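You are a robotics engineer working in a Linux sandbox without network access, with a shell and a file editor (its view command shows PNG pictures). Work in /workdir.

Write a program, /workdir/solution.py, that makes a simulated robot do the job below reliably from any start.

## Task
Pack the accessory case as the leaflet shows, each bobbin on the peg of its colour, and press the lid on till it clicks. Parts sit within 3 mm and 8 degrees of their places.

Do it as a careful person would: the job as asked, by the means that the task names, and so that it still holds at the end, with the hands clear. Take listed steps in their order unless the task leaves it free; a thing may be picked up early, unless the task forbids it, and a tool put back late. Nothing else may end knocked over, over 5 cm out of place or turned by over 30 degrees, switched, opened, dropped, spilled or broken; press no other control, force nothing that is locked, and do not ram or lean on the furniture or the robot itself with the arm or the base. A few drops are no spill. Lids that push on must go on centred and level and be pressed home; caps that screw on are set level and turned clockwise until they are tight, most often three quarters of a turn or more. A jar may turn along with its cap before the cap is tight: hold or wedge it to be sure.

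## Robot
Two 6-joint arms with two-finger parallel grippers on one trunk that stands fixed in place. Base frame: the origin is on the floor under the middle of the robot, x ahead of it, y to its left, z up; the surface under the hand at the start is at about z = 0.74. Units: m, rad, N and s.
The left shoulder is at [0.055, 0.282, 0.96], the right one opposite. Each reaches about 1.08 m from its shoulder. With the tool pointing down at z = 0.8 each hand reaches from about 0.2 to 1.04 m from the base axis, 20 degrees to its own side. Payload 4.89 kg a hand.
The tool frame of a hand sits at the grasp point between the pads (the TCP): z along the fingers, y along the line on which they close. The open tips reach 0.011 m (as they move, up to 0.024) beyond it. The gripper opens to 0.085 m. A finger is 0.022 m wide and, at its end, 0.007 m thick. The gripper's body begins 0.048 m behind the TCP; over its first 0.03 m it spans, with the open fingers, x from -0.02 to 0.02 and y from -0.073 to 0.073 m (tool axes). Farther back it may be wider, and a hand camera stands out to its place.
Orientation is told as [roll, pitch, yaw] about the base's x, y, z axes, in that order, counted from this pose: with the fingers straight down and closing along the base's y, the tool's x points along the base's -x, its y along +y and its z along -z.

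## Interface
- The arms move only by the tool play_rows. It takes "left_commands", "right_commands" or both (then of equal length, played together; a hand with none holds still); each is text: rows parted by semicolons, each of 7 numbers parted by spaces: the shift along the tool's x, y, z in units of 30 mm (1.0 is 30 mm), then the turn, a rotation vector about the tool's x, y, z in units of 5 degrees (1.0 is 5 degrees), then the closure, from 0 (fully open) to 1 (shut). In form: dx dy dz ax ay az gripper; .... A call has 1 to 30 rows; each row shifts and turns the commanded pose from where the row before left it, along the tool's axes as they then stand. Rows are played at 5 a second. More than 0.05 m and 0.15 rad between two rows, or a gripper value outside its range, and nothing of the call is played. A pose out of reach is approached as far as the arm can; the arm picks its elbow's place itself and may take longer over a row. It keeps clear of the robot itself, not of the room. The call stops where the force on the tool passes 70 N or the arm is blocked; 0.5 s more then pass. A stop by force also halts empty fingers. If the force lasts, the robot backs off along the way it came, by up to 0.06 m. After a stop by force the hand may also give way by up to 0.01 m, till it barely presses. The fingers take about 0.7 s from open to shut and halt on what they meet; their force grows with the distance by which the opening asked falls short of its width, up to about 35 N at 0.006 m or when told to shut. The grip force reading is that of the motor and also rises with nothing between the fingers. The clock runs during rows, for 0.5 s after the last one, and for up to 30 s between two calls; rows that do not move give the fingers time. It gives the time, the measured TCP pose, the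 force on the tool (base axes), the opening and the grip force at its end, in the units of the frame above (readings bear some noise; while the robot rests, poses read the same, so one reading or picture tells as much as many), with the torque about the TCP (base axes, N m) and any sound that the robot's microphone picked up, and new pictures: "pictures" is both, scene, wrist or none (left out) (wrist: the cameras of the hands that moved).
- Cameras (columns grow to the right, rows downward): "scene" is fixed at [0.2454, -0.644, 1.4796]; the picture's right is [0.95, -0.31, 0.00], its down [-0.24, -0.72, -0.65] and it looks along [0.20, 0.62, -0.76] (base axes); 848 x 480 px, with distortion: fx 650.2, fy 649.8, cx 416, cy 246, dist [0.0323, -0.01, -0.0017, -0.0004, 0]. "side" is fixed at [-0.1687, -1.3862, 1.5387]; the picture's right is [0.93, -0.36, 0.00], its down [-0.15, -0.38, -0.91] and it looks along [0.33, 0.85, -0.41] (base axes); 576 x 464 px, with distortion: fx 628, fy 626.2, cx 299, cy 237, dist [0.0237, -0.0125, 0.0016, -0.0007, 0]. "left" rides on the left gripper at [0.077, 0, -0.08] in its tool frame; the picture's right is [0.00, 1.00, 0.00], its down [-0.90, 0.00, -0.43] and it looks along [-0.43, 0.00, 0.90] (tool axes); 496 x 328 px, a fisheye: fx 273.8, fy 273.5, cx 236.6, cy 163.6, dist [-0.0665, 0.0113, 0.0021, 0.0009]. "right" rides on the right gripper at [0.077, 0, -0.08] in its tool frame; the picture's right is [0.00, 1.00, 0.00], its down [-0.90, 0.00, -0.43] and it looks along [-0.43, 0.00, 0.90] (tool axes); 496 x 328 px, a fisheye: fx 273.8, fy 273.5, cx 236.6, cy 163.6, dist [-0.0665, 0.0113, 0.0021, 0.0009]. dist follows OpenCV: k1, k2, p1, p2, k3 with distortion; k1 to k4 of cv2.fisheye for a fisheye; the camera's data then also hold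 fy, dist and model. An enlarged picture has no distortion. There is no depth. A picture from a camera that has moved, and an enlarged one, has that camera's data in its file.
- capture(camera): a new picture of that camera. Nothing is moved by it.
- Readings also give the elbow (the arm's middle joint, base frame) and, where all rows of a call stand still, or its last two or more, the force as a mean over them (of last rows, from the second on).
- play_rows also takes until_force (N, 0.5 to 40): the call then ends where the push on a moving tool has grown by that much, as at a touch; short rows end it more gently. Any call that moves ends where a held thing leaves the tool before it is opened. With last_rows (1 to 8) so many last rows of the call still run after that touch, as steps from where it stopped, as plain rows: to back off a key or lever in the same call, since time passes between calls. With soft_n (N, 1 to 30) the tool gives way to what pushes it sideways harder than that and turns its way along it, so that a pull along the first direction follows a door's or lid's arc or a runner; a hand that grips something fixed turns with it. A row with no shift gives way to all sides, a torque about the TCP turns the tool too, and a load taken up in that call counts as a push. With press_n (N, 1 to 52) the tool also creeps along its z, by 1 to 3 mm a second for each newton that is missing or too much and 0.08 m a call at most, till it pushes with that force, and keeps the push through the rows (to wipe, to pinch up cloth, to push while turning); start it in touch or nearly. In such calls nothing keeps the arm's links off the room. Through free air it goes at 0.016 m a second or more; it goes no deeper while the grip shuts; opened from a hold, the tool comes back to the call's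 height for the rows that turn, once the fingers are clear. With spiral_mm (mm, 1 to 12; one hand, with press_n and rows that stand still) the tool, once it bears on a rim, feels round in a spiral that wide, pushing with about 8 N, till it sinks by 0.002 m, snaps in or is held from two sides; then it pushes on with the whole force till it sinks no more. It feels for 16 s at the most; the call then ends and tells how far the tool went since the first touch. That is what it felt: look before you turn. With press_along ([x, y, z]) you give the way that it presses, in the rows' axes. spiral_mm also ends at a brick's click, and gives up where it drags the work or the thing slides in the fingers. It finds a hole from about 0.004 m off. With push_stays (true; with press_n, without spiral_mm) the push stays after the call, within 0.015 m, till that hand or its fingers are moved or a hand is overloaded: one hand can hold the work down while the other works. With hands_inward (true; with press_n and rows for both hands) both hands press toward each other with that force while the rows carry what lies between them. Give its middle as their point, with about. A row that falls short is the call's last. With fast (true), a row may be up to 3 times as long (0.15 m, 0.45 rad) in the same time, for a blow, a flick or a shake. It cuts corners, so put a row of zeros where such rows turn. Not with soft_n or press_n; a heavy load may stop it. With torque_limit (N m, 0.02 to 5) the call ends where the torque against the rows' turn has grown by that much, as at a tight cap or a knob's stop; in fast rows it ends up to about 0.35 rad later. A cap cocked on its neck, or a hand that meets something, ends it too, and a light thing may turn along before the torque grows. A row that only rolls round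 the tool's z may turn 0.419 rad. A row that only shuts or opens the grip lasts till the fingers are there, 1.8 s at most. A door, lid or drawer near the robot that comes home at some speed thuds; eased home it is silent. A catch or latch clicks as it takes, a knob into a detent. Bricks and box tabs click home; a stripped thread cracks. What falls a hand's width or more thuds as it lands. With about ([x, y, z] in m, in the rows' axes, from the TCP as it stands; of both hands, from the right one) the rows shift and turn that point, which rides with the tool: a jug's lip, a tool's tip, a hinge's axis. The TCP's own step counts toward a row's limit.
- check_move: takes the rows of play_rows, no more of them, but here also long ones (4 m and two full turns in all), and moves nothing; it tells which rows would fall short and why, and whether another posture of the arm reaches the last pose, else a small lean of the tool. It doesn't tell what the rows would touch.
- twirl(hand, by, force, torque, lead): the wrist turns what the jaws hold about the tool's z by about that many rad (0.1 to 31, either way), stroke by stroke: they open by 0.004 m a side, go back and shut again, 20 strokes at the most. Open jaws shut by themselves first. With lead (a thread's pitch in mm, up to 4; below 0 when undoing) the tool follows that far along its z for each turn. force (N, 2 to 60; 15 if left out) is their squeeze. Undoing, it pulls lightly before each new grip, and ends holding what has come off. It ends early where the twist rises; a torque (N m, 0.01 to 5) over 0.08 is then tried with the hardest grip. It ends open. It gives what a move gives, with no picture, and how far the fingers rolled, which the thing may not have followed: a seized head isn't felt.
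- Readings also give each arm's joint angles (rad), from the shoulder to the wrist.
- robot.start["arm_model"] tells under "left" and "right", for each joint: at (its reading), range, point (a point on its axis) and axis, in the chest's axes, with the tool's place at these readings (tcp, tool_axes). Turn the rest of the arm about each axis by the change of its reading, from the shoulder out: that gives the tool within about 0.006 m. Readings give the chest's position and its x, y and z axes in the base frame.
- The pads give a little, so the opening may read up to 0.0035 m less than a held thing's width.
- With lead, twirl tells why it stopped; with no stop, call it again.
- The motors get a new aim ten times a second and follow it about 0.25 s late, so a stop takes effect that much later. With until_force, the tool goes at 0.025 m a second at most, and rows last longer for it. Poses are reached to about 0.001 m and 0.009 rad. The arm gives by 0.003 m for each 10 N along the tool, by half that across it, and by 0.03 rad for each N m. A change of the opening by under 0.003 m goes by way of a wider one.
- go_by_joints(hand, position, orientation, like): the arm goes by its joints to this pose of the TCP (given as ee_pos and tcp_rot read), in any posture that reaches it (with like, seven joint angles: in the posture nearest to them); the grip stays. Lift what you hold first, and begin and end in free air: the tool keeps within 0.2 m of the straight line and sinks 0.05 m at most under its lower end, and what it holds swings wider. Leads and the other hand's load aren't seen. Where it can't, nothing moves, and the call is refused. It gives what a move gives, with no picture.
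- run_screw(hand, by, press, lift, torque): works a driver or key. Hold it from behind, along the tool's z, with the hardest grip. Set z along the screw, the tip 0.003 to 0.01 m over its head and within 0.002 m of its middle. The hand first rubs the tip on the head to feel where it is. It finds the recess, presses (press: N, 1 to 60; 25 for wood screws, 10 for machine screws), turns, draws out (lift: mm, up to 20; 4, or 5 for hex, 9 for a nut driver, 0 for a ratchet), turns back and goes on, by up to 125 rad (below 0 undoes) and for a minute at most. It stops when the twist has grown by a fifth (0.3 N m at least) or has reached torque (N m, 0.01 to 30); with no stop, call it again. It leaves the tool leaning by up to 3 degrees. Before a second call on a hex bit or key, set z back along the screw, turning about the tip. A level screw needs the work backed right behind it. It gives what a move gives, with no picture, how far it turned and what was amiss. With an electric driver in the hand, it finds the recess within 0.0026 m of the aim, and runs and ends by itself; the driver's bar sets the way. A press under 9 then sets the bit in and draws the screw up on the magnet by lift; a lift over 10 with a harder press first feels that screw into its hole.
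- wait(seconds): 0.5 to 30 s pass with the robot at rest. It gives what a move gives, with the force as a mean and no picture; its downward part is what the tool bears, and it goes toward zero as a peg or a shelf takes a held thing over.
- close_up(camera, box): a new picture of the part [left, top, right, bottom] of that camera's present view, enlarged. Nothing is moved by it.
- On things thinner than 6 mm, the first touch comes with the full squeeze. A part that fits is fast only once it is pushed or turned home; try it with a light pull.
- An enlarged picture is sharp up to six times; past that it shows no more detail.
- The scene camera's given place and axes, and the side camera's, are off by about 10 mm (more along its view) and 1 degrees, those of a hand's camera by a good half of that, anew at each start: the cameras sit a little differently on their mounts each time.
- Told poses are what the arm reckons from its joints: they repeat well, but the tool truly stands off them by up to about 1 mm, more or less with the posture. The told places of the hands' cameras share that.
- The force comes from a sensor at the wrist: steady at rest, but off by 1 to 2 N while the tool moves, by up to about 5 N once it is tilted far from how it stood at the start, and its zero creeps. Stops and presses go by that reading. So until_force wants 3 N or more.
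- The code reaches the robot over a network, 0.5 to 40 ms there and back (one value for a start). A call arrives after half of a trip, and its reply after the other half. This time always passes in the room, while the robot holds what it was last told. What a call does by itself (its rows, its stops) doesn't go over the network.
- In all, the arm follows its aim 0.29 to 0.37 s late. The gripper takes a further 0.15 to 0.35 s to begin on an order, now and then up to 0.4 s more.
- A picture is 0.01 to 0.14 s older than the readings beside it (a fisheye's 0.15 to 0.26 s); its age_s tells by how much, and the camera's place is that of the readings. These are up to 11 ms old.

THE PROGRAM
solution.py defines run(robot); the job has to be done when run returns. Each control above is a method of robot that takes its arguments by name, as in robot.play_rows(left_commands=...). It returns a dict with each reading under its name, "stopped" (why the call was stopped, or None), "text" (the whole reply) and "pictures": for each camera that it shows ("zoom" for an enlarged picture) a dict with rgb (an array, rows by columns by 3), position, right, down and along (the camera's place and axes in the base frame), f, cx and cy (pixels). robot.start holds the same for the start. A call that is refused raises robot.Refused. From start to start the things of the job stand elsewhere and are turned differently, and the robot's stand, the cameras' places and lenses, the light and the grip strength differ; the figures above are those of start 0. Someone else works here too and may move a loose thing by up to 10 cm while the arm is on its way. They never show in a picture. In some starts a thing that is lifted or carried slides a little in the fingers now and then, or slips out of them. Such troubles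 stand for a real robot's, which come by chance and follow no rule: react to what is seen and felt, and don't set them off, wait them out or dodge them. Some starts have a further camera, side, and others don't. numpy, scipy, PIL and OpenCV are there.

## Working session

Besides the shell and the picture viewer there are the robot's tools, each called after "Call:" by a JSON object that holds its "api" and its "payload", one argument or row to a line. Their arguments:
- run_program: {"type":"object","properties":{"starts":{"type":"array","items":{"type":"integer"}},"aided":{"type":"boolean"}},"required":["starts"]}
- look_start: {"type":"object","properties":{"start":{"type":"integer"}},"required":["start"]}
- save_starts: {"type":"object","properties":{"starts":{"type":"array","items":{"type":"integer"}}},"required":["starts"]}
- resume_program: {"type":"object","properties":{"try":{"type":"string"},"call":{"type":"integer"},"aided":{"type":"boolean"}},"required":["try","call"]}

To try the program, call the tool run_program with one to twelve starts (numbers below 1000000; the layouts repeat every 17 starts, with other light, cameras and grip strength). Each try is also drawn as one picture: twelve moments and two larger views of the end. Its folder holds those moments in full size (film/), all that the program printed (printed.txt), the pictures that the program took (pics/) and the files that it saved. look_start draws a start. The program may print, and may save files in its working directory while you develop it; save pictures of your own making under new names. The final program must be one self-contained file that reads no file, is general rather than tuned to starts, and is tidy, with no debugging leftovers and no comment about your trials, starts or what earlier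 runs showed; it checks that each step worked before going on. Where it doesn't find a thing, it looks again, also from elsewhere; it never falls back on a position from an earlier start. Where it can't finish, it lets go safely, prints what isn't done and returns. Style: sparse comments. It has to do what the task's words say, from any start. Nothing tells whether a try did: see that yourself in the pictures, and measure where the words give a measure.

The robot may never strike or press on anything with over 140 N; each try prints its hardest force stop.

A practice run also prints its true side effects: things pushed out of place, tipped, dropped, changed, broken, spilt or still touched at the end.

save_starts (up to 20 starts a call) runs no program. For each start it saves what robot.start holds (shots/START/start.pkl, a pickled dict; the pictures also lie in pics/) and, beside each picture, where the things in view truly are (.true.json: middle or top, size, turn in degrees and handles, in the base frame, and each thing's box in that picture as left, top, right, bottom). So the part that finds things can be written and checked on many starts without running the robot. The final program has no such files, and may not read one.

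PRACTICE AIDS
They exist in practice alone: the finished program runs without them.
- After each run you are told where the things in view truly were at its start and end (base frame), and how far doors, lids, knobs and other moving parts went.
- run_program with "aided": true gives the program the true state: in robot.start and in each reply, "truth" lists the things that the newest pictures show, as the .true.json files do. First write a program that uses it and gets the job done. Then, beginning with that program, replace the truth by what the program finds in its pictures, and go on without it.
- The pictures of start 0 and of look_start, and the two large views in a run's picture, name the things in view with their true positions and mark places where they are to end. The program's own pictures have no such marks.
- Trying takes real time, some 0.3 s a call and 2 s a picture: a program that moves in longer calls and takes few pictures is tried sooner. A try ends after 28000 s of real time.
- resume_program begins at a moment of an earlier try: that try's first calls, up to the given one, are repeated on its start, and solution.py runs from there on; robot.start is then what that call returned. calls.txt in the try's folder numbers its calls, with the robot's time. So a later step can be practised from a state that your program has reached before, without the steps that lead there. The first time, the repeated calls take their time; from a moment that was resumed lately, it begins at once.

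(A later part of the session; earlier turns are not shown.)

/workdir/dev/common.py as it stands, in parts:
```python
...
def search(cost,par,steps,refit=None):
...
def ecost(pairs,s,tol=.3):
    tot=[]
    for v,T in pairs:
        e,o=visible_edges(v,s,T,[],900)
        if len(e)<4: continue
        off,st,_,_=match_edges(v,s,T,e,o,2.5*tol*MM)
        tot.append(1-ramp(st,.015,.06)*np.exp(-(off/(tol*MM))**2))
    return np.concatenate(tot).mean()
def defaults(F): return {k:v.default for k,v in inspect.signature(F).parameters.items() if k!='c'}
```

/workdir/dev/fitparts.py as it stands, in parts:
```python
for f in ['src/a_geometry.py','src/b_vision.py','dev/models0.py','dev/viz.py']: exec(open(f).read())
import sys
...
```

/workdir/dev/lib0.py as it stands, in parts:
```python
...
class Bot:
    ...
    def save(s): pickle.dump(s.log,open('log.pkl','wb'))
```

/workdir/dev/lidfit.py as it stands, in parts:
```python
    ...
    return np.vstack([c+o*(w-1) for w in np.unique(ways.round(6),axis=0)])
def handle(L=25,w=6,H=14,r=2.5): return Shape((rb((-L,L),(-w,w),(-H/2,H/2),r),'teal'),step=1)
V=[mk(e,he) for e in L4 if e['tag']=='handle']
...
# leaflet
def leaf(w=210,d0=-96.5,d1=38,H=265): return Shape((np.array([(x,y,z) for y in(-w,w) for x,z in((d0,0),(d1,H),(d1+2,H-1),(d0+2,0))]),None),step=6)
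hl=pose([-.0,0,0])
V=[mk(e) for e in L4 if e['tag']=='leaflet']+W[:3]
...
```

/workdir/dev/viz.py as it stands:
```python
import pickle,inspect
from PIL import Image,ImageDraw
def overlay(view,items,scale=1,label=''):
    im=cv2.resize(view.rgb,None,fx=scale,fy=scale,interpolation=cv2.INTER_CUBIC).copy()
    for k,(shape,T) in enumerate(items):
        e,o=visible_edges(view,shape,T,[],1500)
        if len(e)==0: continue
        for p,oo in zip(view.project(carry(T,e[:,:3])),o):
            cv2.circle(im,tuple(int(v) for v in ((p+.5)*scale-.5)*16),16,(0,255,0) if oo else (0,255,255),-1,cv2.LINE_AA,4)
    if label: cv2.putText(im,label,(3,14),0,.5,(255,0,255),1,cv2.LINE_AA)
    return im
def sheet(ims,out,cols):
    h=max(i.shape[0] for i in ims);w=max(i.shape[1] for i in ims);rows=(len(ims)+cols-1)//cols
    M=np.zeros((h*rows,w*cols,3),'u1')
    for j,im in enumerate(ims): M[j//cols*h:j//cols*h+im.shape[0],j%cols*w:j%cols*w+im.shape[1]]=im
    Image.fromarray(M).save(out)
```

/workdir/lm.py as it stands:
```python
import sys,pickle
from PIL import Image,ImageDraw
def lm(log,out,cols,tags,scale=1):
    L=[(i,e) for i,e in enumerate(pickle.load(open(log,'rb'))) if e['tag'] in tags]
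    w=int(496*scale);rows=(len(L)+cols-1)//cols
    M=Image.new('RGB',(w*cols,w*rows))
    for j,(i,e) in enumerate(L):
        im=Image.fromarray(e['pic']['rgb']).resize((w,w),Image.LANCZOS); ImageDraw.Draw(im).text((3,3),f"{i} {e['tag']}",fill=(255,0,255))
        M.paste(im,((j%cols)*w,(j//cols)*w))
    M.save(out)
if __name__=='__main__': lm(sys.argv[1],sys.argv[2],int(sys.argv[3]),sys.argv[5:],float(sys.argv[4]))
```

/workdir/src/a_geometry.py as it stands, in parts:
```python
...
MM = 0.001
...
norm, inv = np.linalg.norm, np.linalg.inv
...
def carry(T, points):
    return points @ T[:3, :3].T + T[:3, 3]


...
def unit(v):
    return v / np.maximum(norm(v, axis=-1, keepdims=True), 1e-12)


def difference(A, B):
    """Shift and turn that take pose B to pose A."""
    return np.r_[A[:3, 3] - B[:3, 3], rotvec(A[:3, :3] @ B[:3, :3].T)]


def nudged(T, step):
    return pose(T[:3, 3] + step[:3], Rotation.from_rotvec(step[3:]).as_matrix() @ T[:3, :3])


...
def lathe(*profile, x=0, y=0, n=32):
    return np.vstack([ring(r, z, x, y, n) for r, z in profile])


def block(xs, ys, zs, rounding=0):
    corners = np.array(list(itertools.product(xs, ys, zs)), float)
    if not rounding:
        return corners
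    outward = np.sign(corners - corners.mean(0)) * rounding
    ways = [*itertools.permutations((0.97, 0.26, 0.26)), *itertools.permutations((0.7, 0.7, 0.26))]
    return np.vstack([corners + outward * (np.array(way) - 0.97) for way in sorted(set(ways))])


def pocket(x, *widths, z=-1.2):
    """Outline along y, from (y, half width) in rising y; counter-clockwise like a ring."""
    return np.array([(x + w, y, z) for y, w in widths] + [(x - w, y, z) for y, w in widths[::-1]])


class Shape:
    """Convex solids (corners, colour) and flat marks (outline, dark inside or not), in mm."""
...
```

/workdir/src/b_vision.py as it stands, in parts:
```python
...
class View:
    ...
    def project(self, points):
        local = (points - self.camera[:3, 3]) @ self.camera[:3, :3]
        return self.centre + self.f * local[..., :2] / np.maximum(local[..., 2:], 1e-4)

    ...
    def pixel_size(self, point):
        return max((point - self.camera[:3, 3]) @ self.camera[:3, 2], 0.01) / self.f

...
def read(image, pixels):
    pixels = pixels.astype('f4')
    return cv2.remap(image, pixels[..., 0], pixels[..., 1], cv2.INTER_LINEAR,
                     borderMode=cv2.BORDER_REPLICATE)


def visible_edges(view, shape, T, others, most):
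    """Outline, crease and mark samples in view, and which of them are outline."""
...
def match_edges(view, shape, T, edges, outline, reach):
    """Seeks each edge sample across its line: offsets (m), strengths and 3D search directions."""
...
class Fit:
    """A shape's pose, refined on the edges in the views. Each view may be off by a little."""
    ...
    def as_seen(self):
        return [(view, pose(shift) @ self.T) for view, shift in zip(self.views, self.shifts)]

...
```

View /workdir/view/a.png

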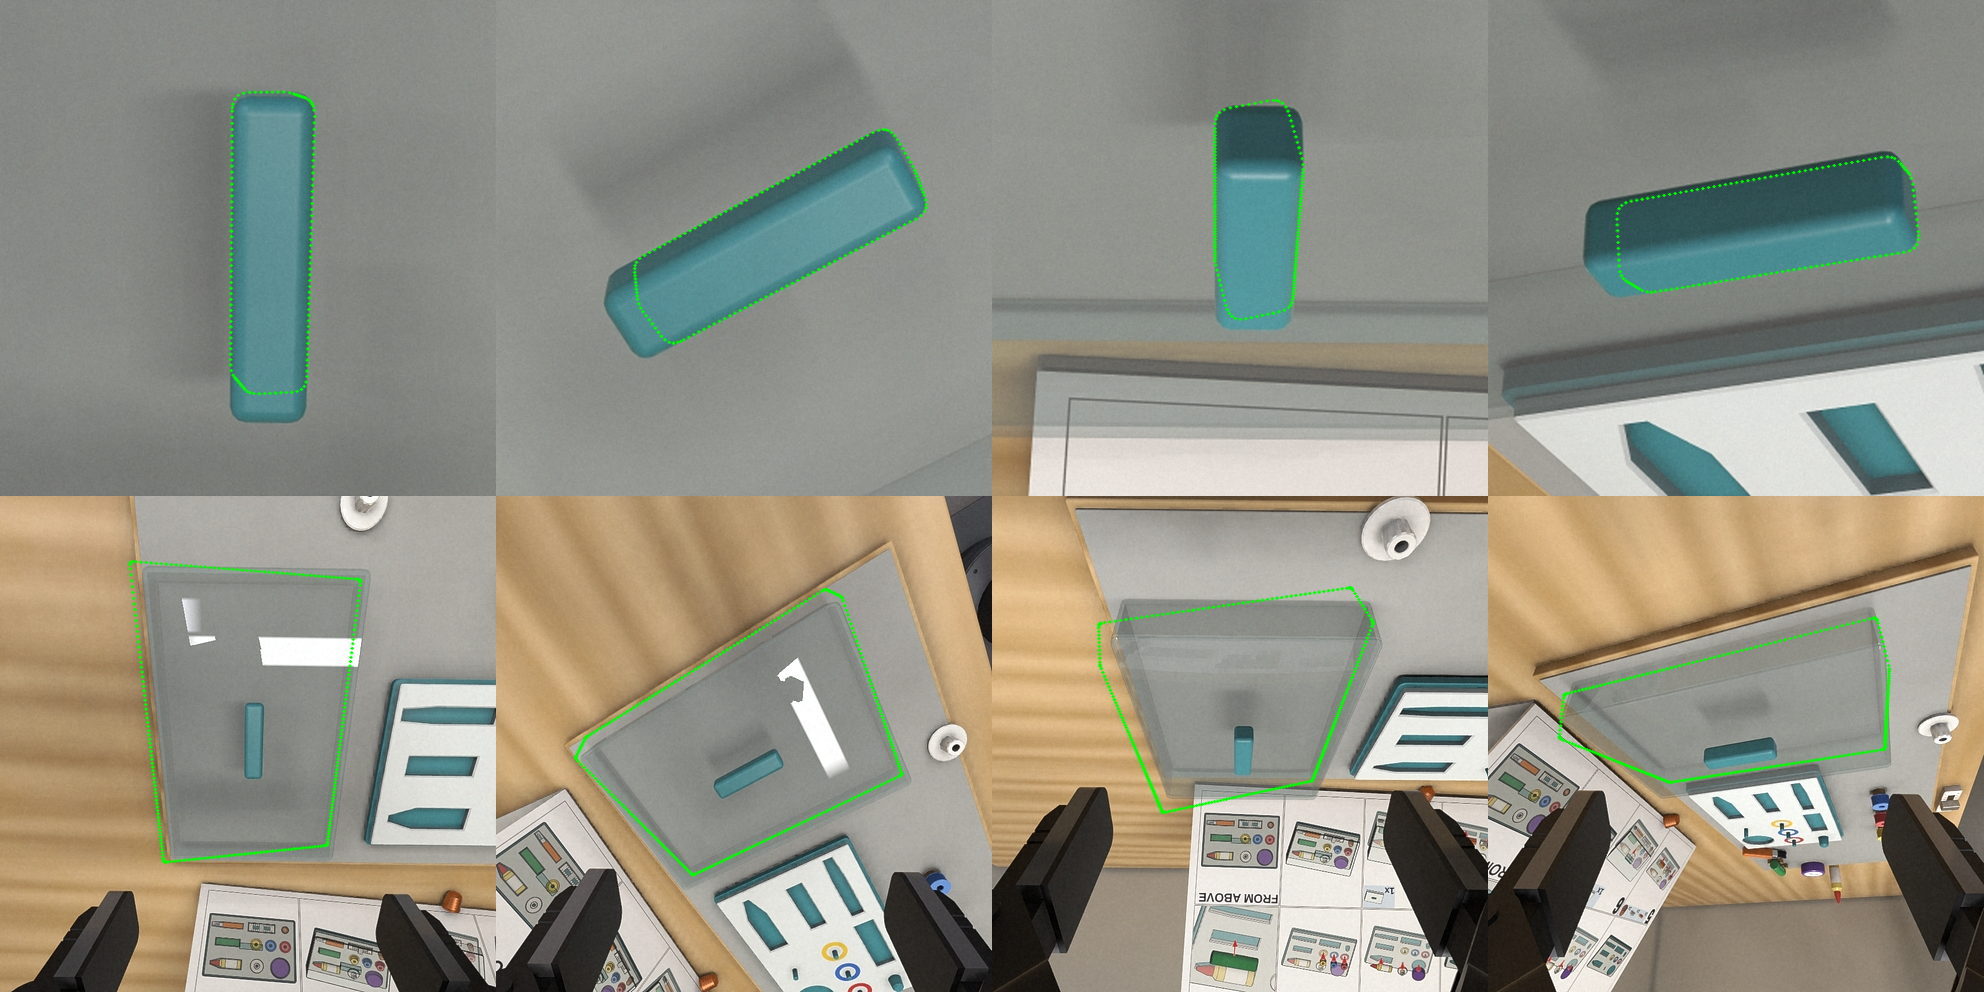

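View /workdir/view/b.png

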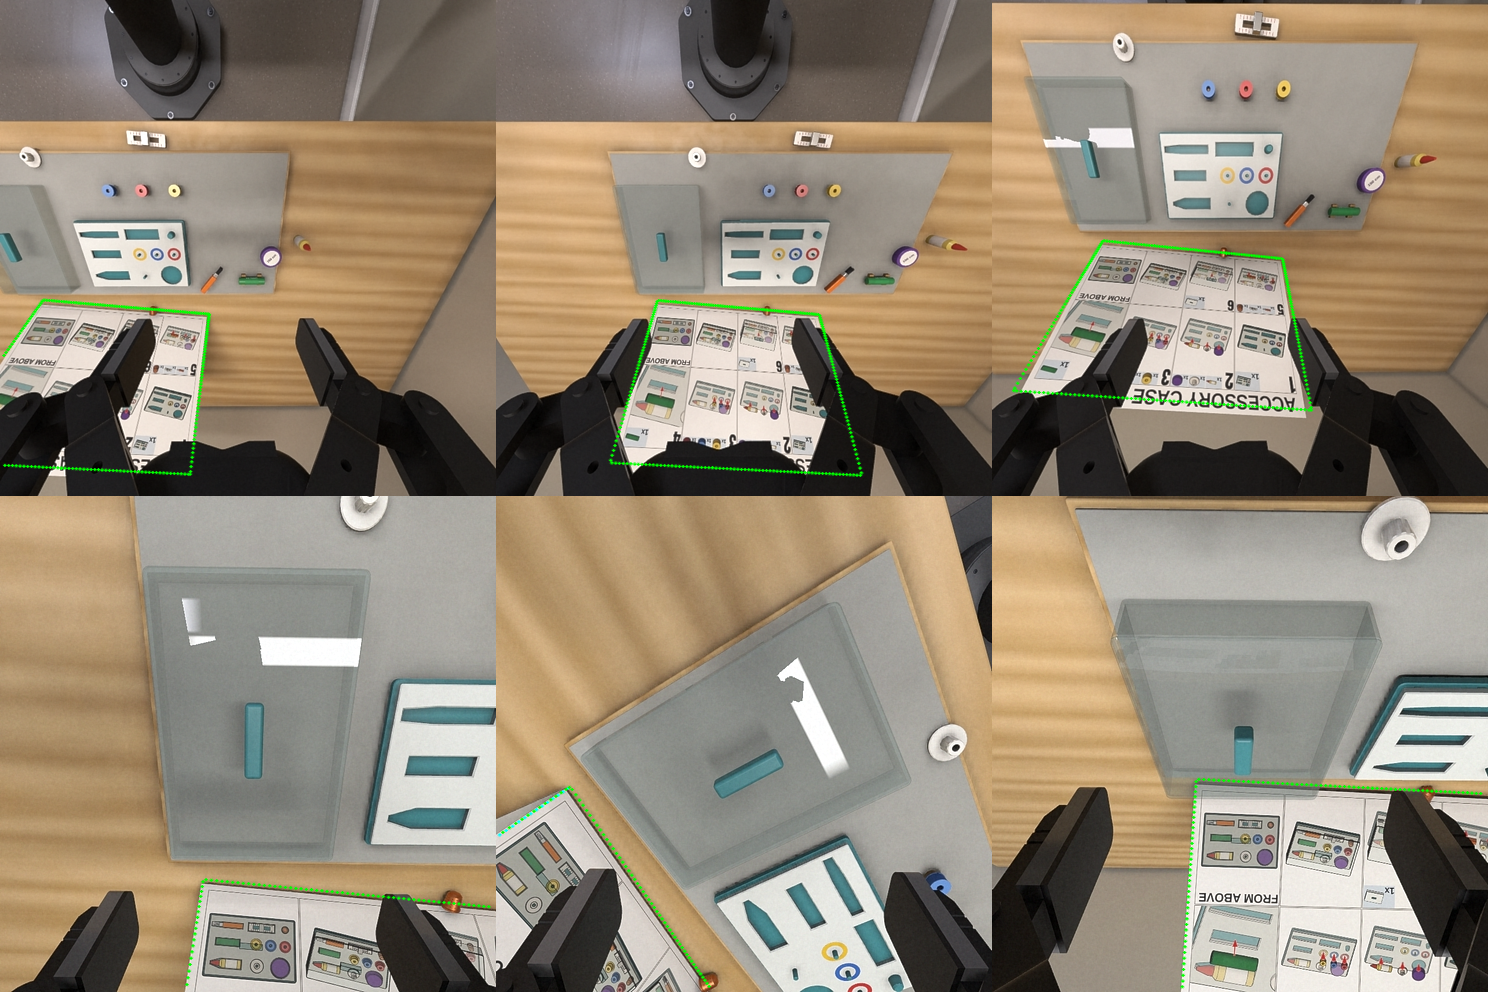

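```bash
cd /workdir && sed -i 's/def handle(L=25,w=6,H=14,r=2.5)/def handle(L=27.5,w=6.25,H=14,r=2.5)/; s/d0=-96.5,d1=38/d0=-96.5,d1=54/' dev/lidfit.py && cat >> dev/lidfit.py <<'E'
p3,c=search(lambda p:ecost([(v,T) for v in V],leaf(**p),1.5),defaults(leaf),[2,1,.5]);print(p3,c)
sheet([overlay(v,[(leaf(**p3),T)]) for v in V[:3]],'view/b.png',3)
E
python3 dev/lidfit.py; python3 -c "
from PIL import Image
a=Image.open('/workdir/view/a.png');b=Image.open('/workdir/view/b.png');m=Image.new('RGB',(a.width,a.height+b.height));m.paste(a);m.paste(b,(0,a.height));m.save('/workdir/view/a.png')"
```

```text
[[ 1.     0.005 -0.001  0.59 ]
 [-0.005  0.987  0.16  -0.167]
 [ 0.002 -0.16   0.987  0.795]
 [ 0.     0.     0.     1.   ]] 0.8212047381744487 [[ 0.278 -0.026  0.227]
 [ 0.033 -0.318  0.364]
 [ 0.072 -0.076  0.133]
 [-0.033 -0.229 -0.391]
 [-0.351  0.649 -0.333]]
{'L': 27.75, 'w': 6.25, 'H': 14.65, 'r': 2.6} 0.2022592067762801 [ 0.591 -0.167  0.794] [-0.147  0.    -0.005] 0.8836567836481386 [[-0.001  0.107  0.186]
 [ 0.015  0.121 -0.08 ]
 [ 0.079  0.06   0.325]
 [ 0.077 -0.498 -0.101]
 [-0.17   0.21  -0.331]] [0.62  0.055 0.768]
{'L': 108.5, 'w': 76, 'top': -6.2, 'bot': -40, 'r': 2} 0.8139261685338486
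[ 0.872 -0.023  0.748] [ 0.027 -0.742 -5.844]
{'w': 211.5, 'd0': -94.5, 'd1': 47.5, 'H': 265} 0.6878274379518756
```

View /workdir/view/a.png

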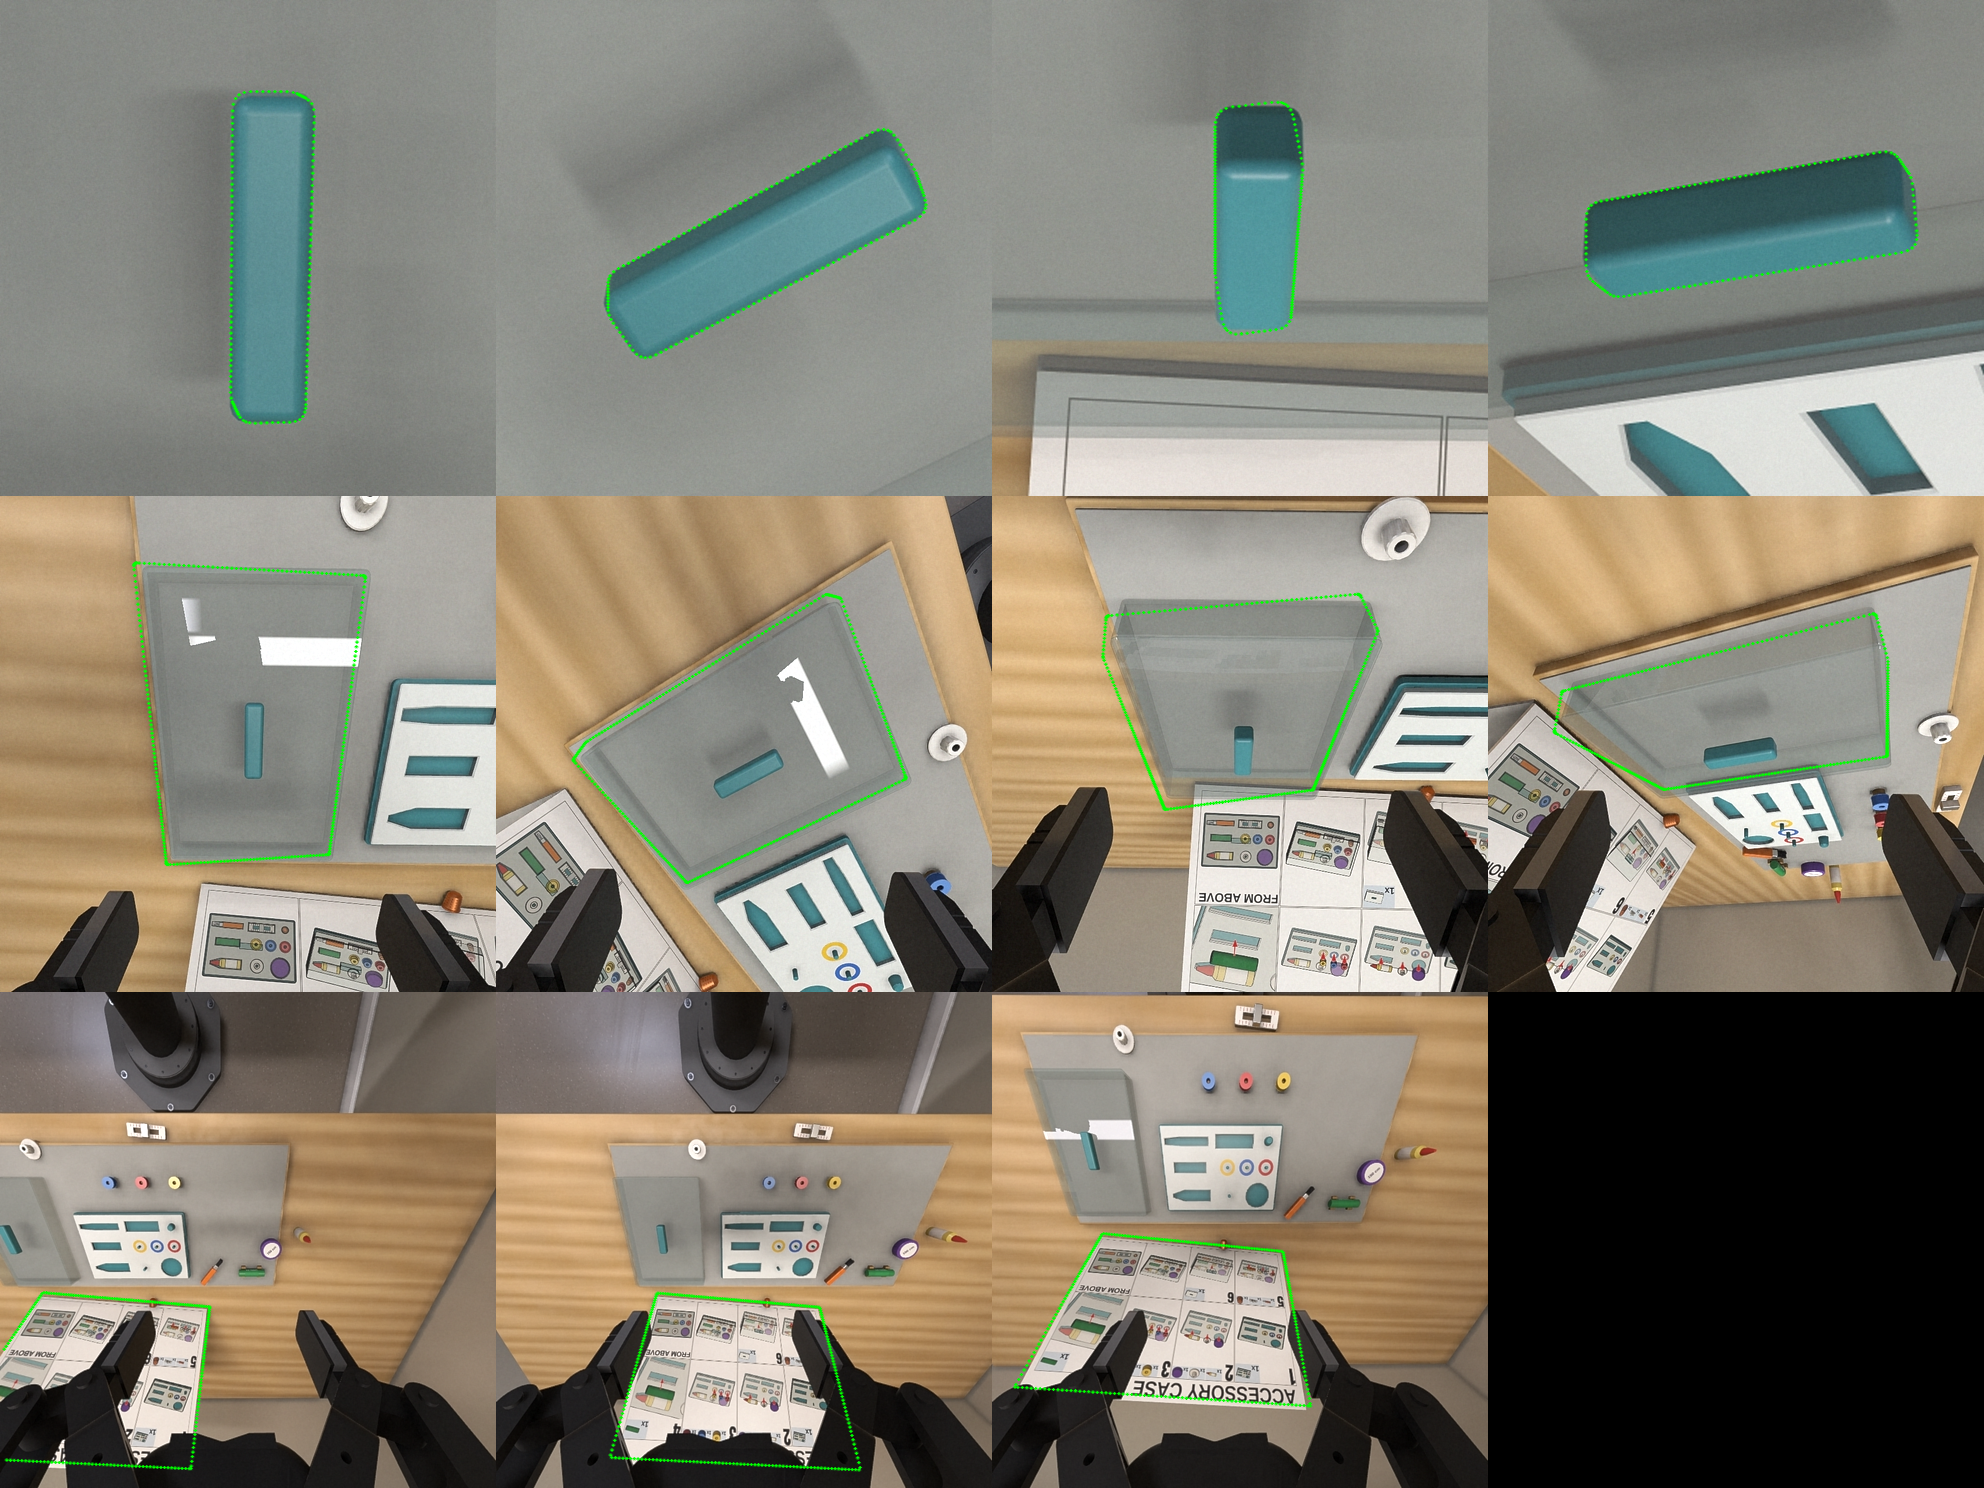

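```bash
cd /workdir && sed -i 's/^def refit(p).*/PR=(pose([.59,-.167,.794],Z*-.005),np.diag([0,0,0,1e8,1e8,0]))\ndef refit(p): st["f"]=Fit(V,handle(**p),st["f"].T,[1,1,.5,.5,.3,.3],most=400,prior=PR)\nrefit(par)/' dev/lidfit.py && sed -i '/^# leaflet/,$d' dev/lidfit.py && python3 dev/lidfit.py && python3 lm.py runs/003_start13/log.pkl view/b.png 6 0.66 bobbin stopper slide brush tape tube dropper thimble
```

```text
[[ 1.     0.005 -0.001  0.59 ]
 [-0.005  0.987  0.16  -0.167]
 [ 0.002 -0.16   0.987  0.795]
 [ 0.     0.     0.     1.   ]] 0.8212047381744487 [[ 0.278 -0.026  0.227]
 [ 0.033 -0.318  0.364]
 [ 0.072 -0.076  0.133]
 [-0.033 -0.229 -0.391]
 [-0.351  0.649 -0.333]]
{'L': 27.45, 'w': 6.25, 'H': 14.4, 'r': 2.5} 0.3556825007722615 [ 0.591 -0.167  0.794] [ 0.     0.    -0.004] 0.7137050637993965 [[ 0.174 -0.137 -0.121]
 [ 0.09  -0.024  0.074]
 [ 0.295 -0.176  0.202]
 [-0.237  0.024  0.001]
 [-0.322  0.312 -0.156]] [0.62  0.055 0.768]
{'L': 110.2, 'w': 74.8, 'top': -7, 'bot': -42.2, 'r': 2} 0.4124836889166673
```

View /workdir/view/a.png

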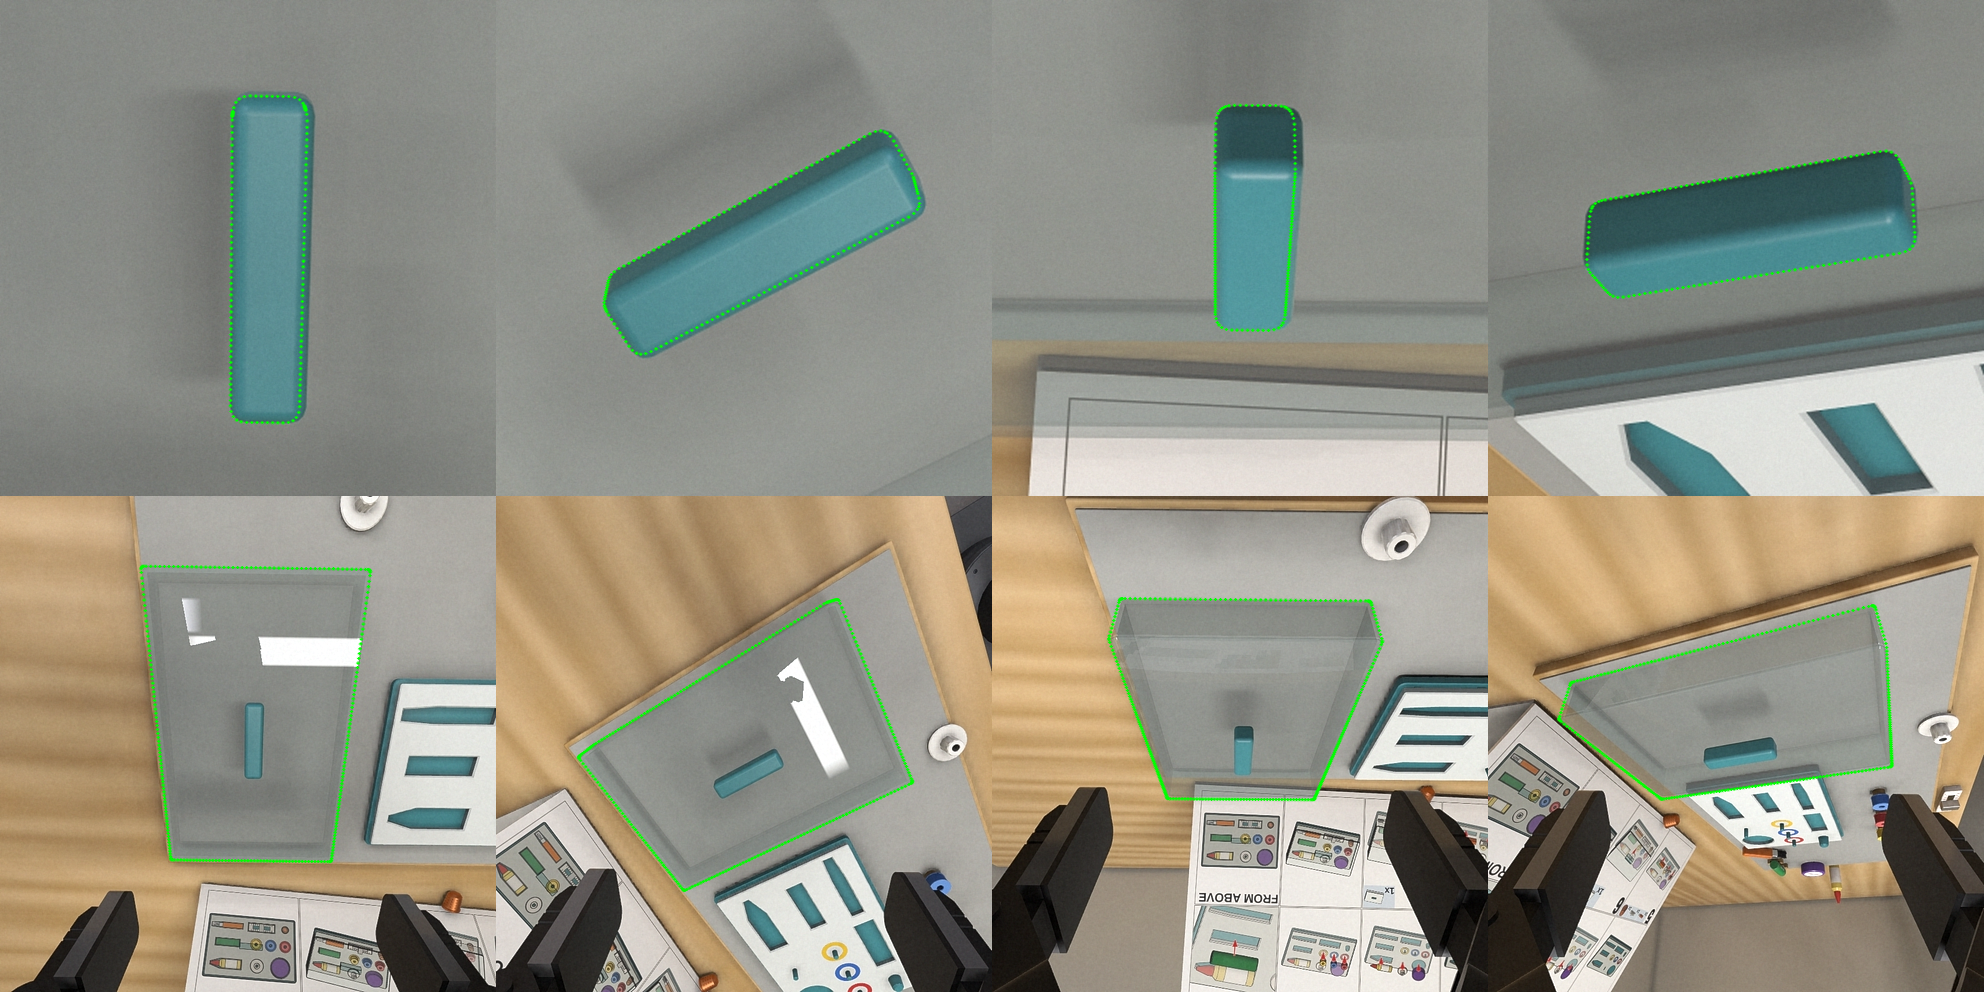

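View /workdir/view/b.png

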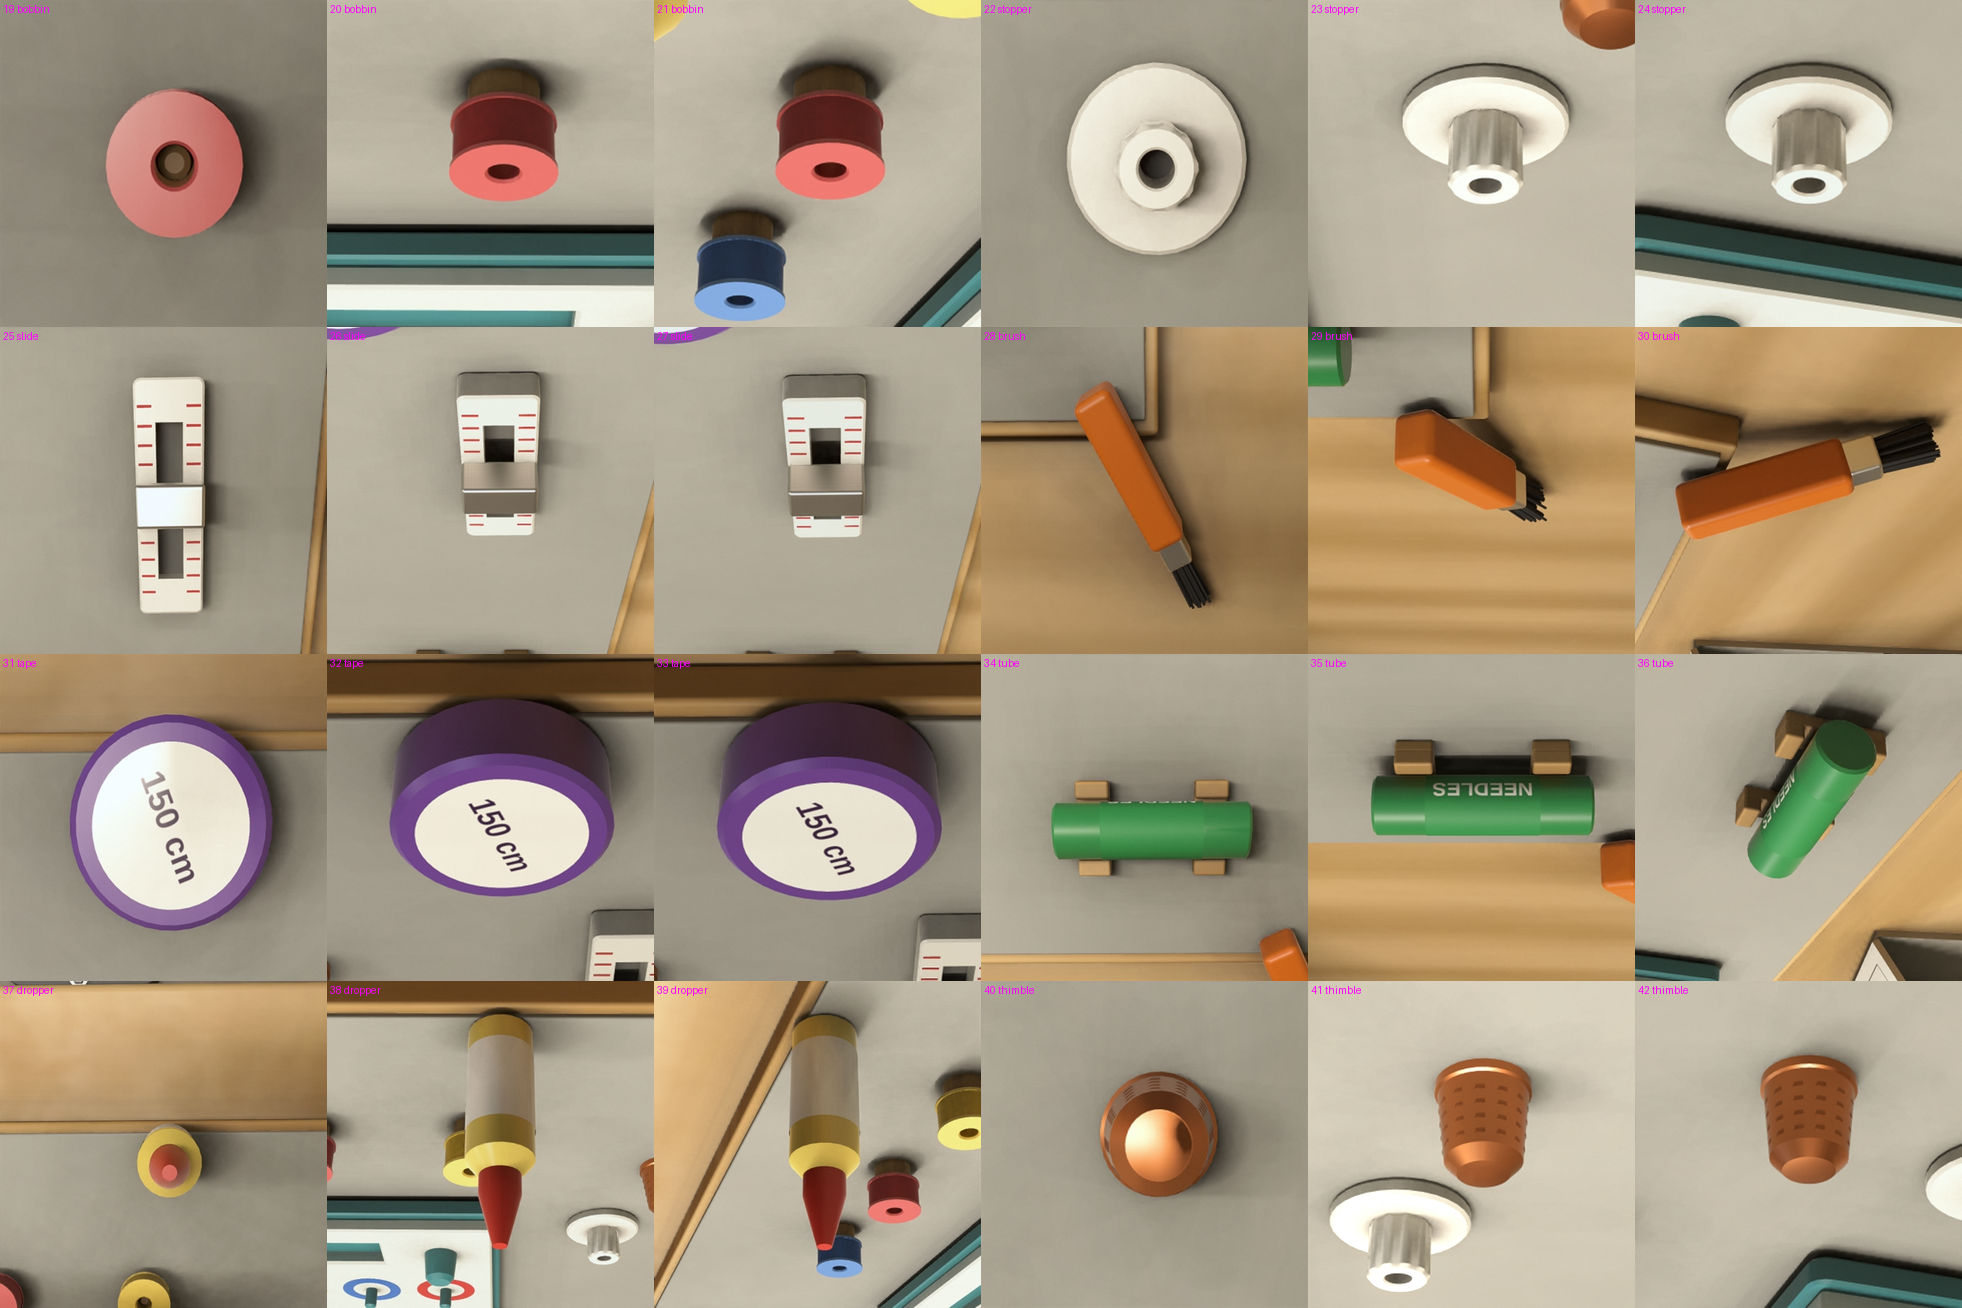

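```bash
cd /workdir && python3 - <<'E'
s=open('src/a_geometry.py').read()
old=s[s.index("    outward = np.sign(corners - corners.mean(0)) * rounding"):s.index("def pocket(")]
new='''    outward = np.sign(corners - corners.mean(0)) * rounding
    ways = unit(np.array([way for way in itertools.product((0, 1, 2), repeat=3) if 2 in way], float))
    return np.vstack([corners + outward * (way - 1) for way in ways])


'''
open('src/a_geometry.py','w').write(s.replace(old,new))
E
cat > dev/dims.py <<'E'
from scipy.spatial import cKDTree
def refine(F,groups,fixed=(),rounds=(1.2,.7,.4,.3),verbose=True,par=None):
    """groups: list of (views,T,prior,others). Joint fit of dimensions and poses."""
    par=par or defaults(F);keys=[k for k in par if k not in fixed];p0=np.array([par[k] for k in keys],float)
    Ts=[g[1] for g in groups]
    for reach in rounds:
        S=F(**par);obs=[];fits=[]
        for gi,(views,_,prior,others) in enumerate(groups):
            f=Fit(views,S,Ts[gi],[reach*1.5,reach,reach],prior=prior,others=others,most=500);Ts[gi]=f.T;fits.append(f)
            for vi,(v,T) in enumerate(f.as_seen()):
                e,o=visible_edges(v,S,T,others,500)
                if len(e)<4: continue
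                off,st,ac,pts=match_edges(v,S,T,e,o,reach*MM);ok=(st>.03)&(abs(off)<reach*MM)
                t=unit(v.project(pts+1e-4*e[:,3:6]@T[:3,:3].T)-v.project(pts))
                obs.append((gi,vi,v,T,v.project(pts+off[:,None]*ac)[ok],t[ok],ac[ok],pts[ok]))
        def dist(S):
            R=[]
            for gi,vi,v,T,u,t,ac,pts in obs:
                e,o=visible_edges(v,S,T,[],3000);P=carry(T,e[:,:3]);m=v.project(P);tt=unit(v.project(P+1e-4*e[:,3:6]@T[:3,:3].T)-m)
                k=v.pixel_size(P.mean(0))*1e3;ang=lambda t:np.c_[t[:,0]**2-t[:,1]**2,2*t[:,0]*t[:,1]]
                j=cKDTree(np.c_[m*k,ang(tt)*2]).query(np.c_[u*k,ang(t)*2])[1]
                n=tt[j][:,::-1]*[1,-1];rate=((v.project(pts+1e-4*ac)-v.project(pts))*n).sum(1)/.1
                R.append(((u-m[j])*n).sum(1)/np.where(abs(rate)<1e-3,1e-3,rate))
            return np.concatenate(R)
        r0=dist(S);Jp=np.stack([(dist(F(**{**par,k:par[k]-.06}))-dist(F(**{**par,k:par[k]+.06})))/.12 for k in keys],1)
        Jp[abs(Jp)>3]=0
        n=len(keys);N=n+6*len(groups)+3*len(obs);J=np.zeros((len(r0),N));J[:,:n]=Jp;H=np.zeros((N,N));b=np.zeros(N);i=0
        H[:n,:n]=np.eye(n)/1**2;b[:n]=(p0-[par[k] for k in keys])/1
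        for oi,(gi,vi,v,T,u,t,ac,pts) in enumerate(obs):
            J[i:i+len(u),n+6*gi:n+6*gi+6]=np.c_[ac,np.cross(pts-T[:3,3],ac)];c=n+6*len(groups)+3*oi;J[i:i+len(u),c:c+3]=ac;i+=len(u)
            pl=.3 if len(groups[gi][0])>1 else .001;H[c:c+3,c:c+3]=np.eye(3)/pl**2;b[c:c+3]=-fits[gi].shifts[vi]*1e3/pl**2
        for gi,g in enumerate(groups):
            c=n+6*gi;H[c:c+6,c:c+6]=np.diag([1e-2]*3+[1e-5]*3)
            if g[2] is not None: H[c:c+6,c:c+6]+=g[2][1]*1e-6;b[c:c+6]=g[2][1]@difference(g[2][0],Ts[gi])*1e-3
        x=np.zeros(N)
        for sc in(.5,.3,.15,.1,.1):
            w=1/(1+((r0-J@x)/sc)**2)/.2**2;A=(J.T*w)@J+H;x=np.linalg.solve(A,(J.T*w)@r0+b)
        for k,d in zip(keys,x): par[k]=round(float(par[k]+d),2)
        Ts=[nudged(T,x[n+6*gi:n+6*gi+6]*1e-3) for gi,T in enumerate(Ts)]
    S=F(**par);fits=[Fit(g[0],S,T,[.5,.3,.3],prior=g[2],others=g[3],most=500) for g,T in zip(groups,Ts)]
    if verbose: print(F.__name__,par,'sd',np.sqrt(np.diag(inv(A)))[:n].round(2),'med %.3f'%np.median(abs(r0)),[round(f.score,2) for f in fits])
    return par,fits
E
cat > dev/models0.py <<'E'
def bobbin(c='red',R=10.25,r=9.8,H=12,fl=1.2,hole=3.5):
    h=H/2
    return Shape((lathe((R,-h),(R,-h+fl)),c),(lathe((r,-h+fl),(r,h-fl)),c),(lathe((R,h-fl),(R,h)),c),(lathe((hole,h),(hole,h+.02),n=16),None))
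def stopper(R=16,t=4,hub=6.85,H=17,hole=3.25,ch=.7,top=6.2):
    h=H/2
    return Shape((lathe((R-ch,-h),(R,-h+ch),(R,-h+t-ch),(R-ch,-h+t)),'white'),(lathe((hub,-h+t),(hub,h-ch),(top,h)),'white'),(lathe((hole,h),(hole,h+.02),n=16),None))
def tape(R=21.6,H=17,ch=1.6,lab=17):
    h=H/2
    return Shape((lathe((R-ch,-h),(R,-h+ch),(R,h-ch),(R-ch,h),n=40),'purple'),(lathe((lab,h),(lab,h+.1)),'white'),step=2.5)
def tube(R=8,H=58,ch=1.1):
    h=H/2
    return Shape((lathe((R-ch,-h),(R,-h+ch),(R,h-ch),(R-ch,h)),'green'))
def dropper(R=10,z1=7.7,z2=36,z3=45.5,z4=50,rc=6,z5=57,rt=1.9,H=72):
    h=H/2
    return Shape((lathe((R,-h),(R,z1-h)),'yellow'),(lathe((R,z1-h),(R,z2-h)),'white'),(lathe((R,z2-h),(R,z3-h),(rc,z4-h)),'yellow'),(lathe((rc,z4-h),(rc,z5-h),(rt,h)),'red'))
def thimble(R=9.4,t=1.8,r0=8.9,r1=7.6,z1=17,r2=5,H=20):
    h=H/2
    return Shape((lathe((R,-h),(R,t-h)),'orange'),(lathe((r0,t-h),(r1,z1-h),(r2,h)),'orange'))
def brush(x1=12,x2=21,w=6,h=7.5,b=2,fw=4.5,fh=6,bw=3.5,bh=5.5):
    return Shape((block((-38,x1),(-w,w),(-h,h),b),'orange'),(block((x1,x2),(-fw,fw),(-fh,fh)),None),(block((x2,38),(-bw,bw),(-bh,bh)),'black'))
def slide(L=33,w=10,t=8,bl=6,bw=9.5,H=17,sl=22,sw=3.9):
    h=H/2
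    return Shape((block((-L,L),(-w,w),(-h,t-h)),'white'),(block((-bl,bl),(-bw,bw),(t-h,h)),None),(block((-sl,sl),(-sw,sw),(t-h,t-h+.02)),None))
def handle(L=28,w=7,H=14,r=2.5): return Shape((block((-L,L),(-w,w),(-H/2,H/2),r),'teal'),step=1)
E
cat dev/fitparts.py | head -30; grep -A16 "start 13" all_truth.txt
```

```text
for f in ['src/a_geometry.py','src/b_vision.py','dev/models0.py','dev/viz.py']: exec(open(f).read())
import sys
L=pickle.load(open('runs/003_start13/log.pkl','rb'))
he=np.array([0.27,1.22,-2.45,-8.1,-10.01,2.34])*1e-3
def mk(e):
    p=e['pic'];A=Rotation.from_matrix(np.stack([p['right'],p['down'],p['along']],1)).as_matrix()
    return View(p,pose(p['position'],A)@pose(he[:3],he[3:]),np.array([.93,1,1.1]))
init=dict(bobbin=pose([.44,.047,.767]),stopper=pose([.521,.163,.761]),tape=pose([.394,.236,.761]),tube=pose([.63,.257,.765],X*np.pi/2),dropper=pose([.386,.117,.789]),thimble=pose([.47,.182,.763]),
 brush=pose([.696,.315,.755])@spin(Z,29*DEG)@spin(Y,16*DEG),slide=pose([.477,.268,.761],Z*DEG))
ims=[]
for n in sys.argv[1:]:
    F=globals()[n];V=[mk(e) for e in L if e['tag']==n]
    if n in('slide','tape'):V=V[:2]
    par={k:v.default for k,v in inspect.signature(F).parameters.items() if k!='c'}
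    T,_=fit(V,F(),init[n],[4,2,1,.5])
    def cost(par,T):
        s=F(**par,);tot=[]
        Ts=[]
        for v in V:
            e,o=visible_edges(v,s,T,[],2000);off,st,_,_=match_edges(v,s,T,e,o,.8*MM)
            tot.append(1-ramp(st,.015,.06)*np.exp(-(off/(.3*MM))**2))
        return np.concatenate(tot).mean()
    c=cost(par,T)
    for d in (1,.5,.25,.25,.1,.1):
        for k in par:
            for sg in(1,-1):
                while True:
                    q=dict(par);q[k]=round(par[k]+sg*d,2)
                    if q[k]<=0.05:break
                    try: c2=cost(q,T)
== start 13
 cams {'scene': ((480, 848), 650.2), 'right': ((328, 496), 273.8), 'left': ((328, 496), 273.8), 'side': ((464, 576), 628.0)} [ 0.2674 -0.706   1.4538] [0.6375, 0.3079, 0.9945] [0.5649, -0.1951, 1.0502] [0.0001, 0.0001, 0.9601]
   accessory board    {'centre': [0.525, 0.005, 0.753], 'size': [0.62, 0.3, 0.027], 'yaw': -90.0, 'tilt': 0, 'foot_top_z': [0.74, 0.767]}
   accessory case     {'centre': [0.57, 0.005, 0.767], 'size': [0.22, 0.15, 0.028], 'yaw': -90.0, 'tilt': 0, 'foot_top_z': [0.753, 0.781]}
   accessory leaflet  {'centre': [0.844, -0.045, 0.873], 'size': [0.42, 0.193, 0.265], 'yaw': -77.0, 'tilt': 0, 'foot_top_z': [0.74, 1.005]}
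   buttonhole slide   {'centre': [0.477, 0.266, 0.761], 'size': [0.066, 0.02, 0.017], 'yaw': -179.0, 'tilt': 0, 'foot_top_z': [0.753, 0.77]}
   case lid           {'centre': [0.458, -0.27, 0.776], 'size': [0.22, 0.15, 0.048], 'yaw': 22.0, 'tilt': 5, 'foot_top_z': [0.74, 0.812]}
   cleaning brush     {'centre': [0.696, 0.313, 0.755], 'size': [0.076, 0.012, 0.015], 'yaw': 29.0, 'tilt': 16, 'foot_top_z': [0.738, 0.772]}
   copper thimble     {'centre': [0.47, 0.18, 0.763], 'size': [0.019, 0.019, 0.02], 'yaw': -105.0, 'tilt': 0, 'foot_top_z': [0.753, 0.773]}
   needle tube        {'centre': [0.63, 0.255, 0.765], 'size': [0.016, 0.016, 0.058], 'yaw': 124.0, 'tilt': 90, 'foot_top_z': [0.757, 0.773]}
   oil dropper        {'centre': [0.386, 0.115, 0.789], 'size': [0.02, 0.02, 0.072], 'yaw': 40.0, 'tilt': 0, 'foot_top_z': [0.753, 0.825]}
   plastic bobbin     {'centre': [0.44, -0.015, 0.767], 'size': [0.02, 0.02, 0.012], 'yaw': -90.0, 'tilt': 0, 'foot_top_z': [0.761, 0.773]}
   plastic bobbin     {'centre': [0.44, 0.045, 0.767], 'size': [0.02, 0.02, 0.012], 'yaw': -90.0, 'tilt': 0, 'foot_top_z': [0.761, 0.773]}
   plastic bobbin     {'centre': [0.44, 0.105, 0.767], 'size': [0.02, 0.02, 0.012], 'yaw': -90.0, 'tilt': 0, 'foot_top_z': [0.761, 0.773]}
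   spool stopper      {'centre': [0.521, 0.161, 0.761], 'size': [0.032, 0.032, 0.017], 'yaw': 159.0, 'tilt': 0, 'foot_top_z': [0.753, 0.77]}
   tape measure       {'centre': [0.394, 0.234, 0.761], 'size': [0.043, 0.043, 0.017], 'yaw': 21.0, 'tilt': 0, 'foot_top_z': [0.753, 0.77]}
== start 14
```

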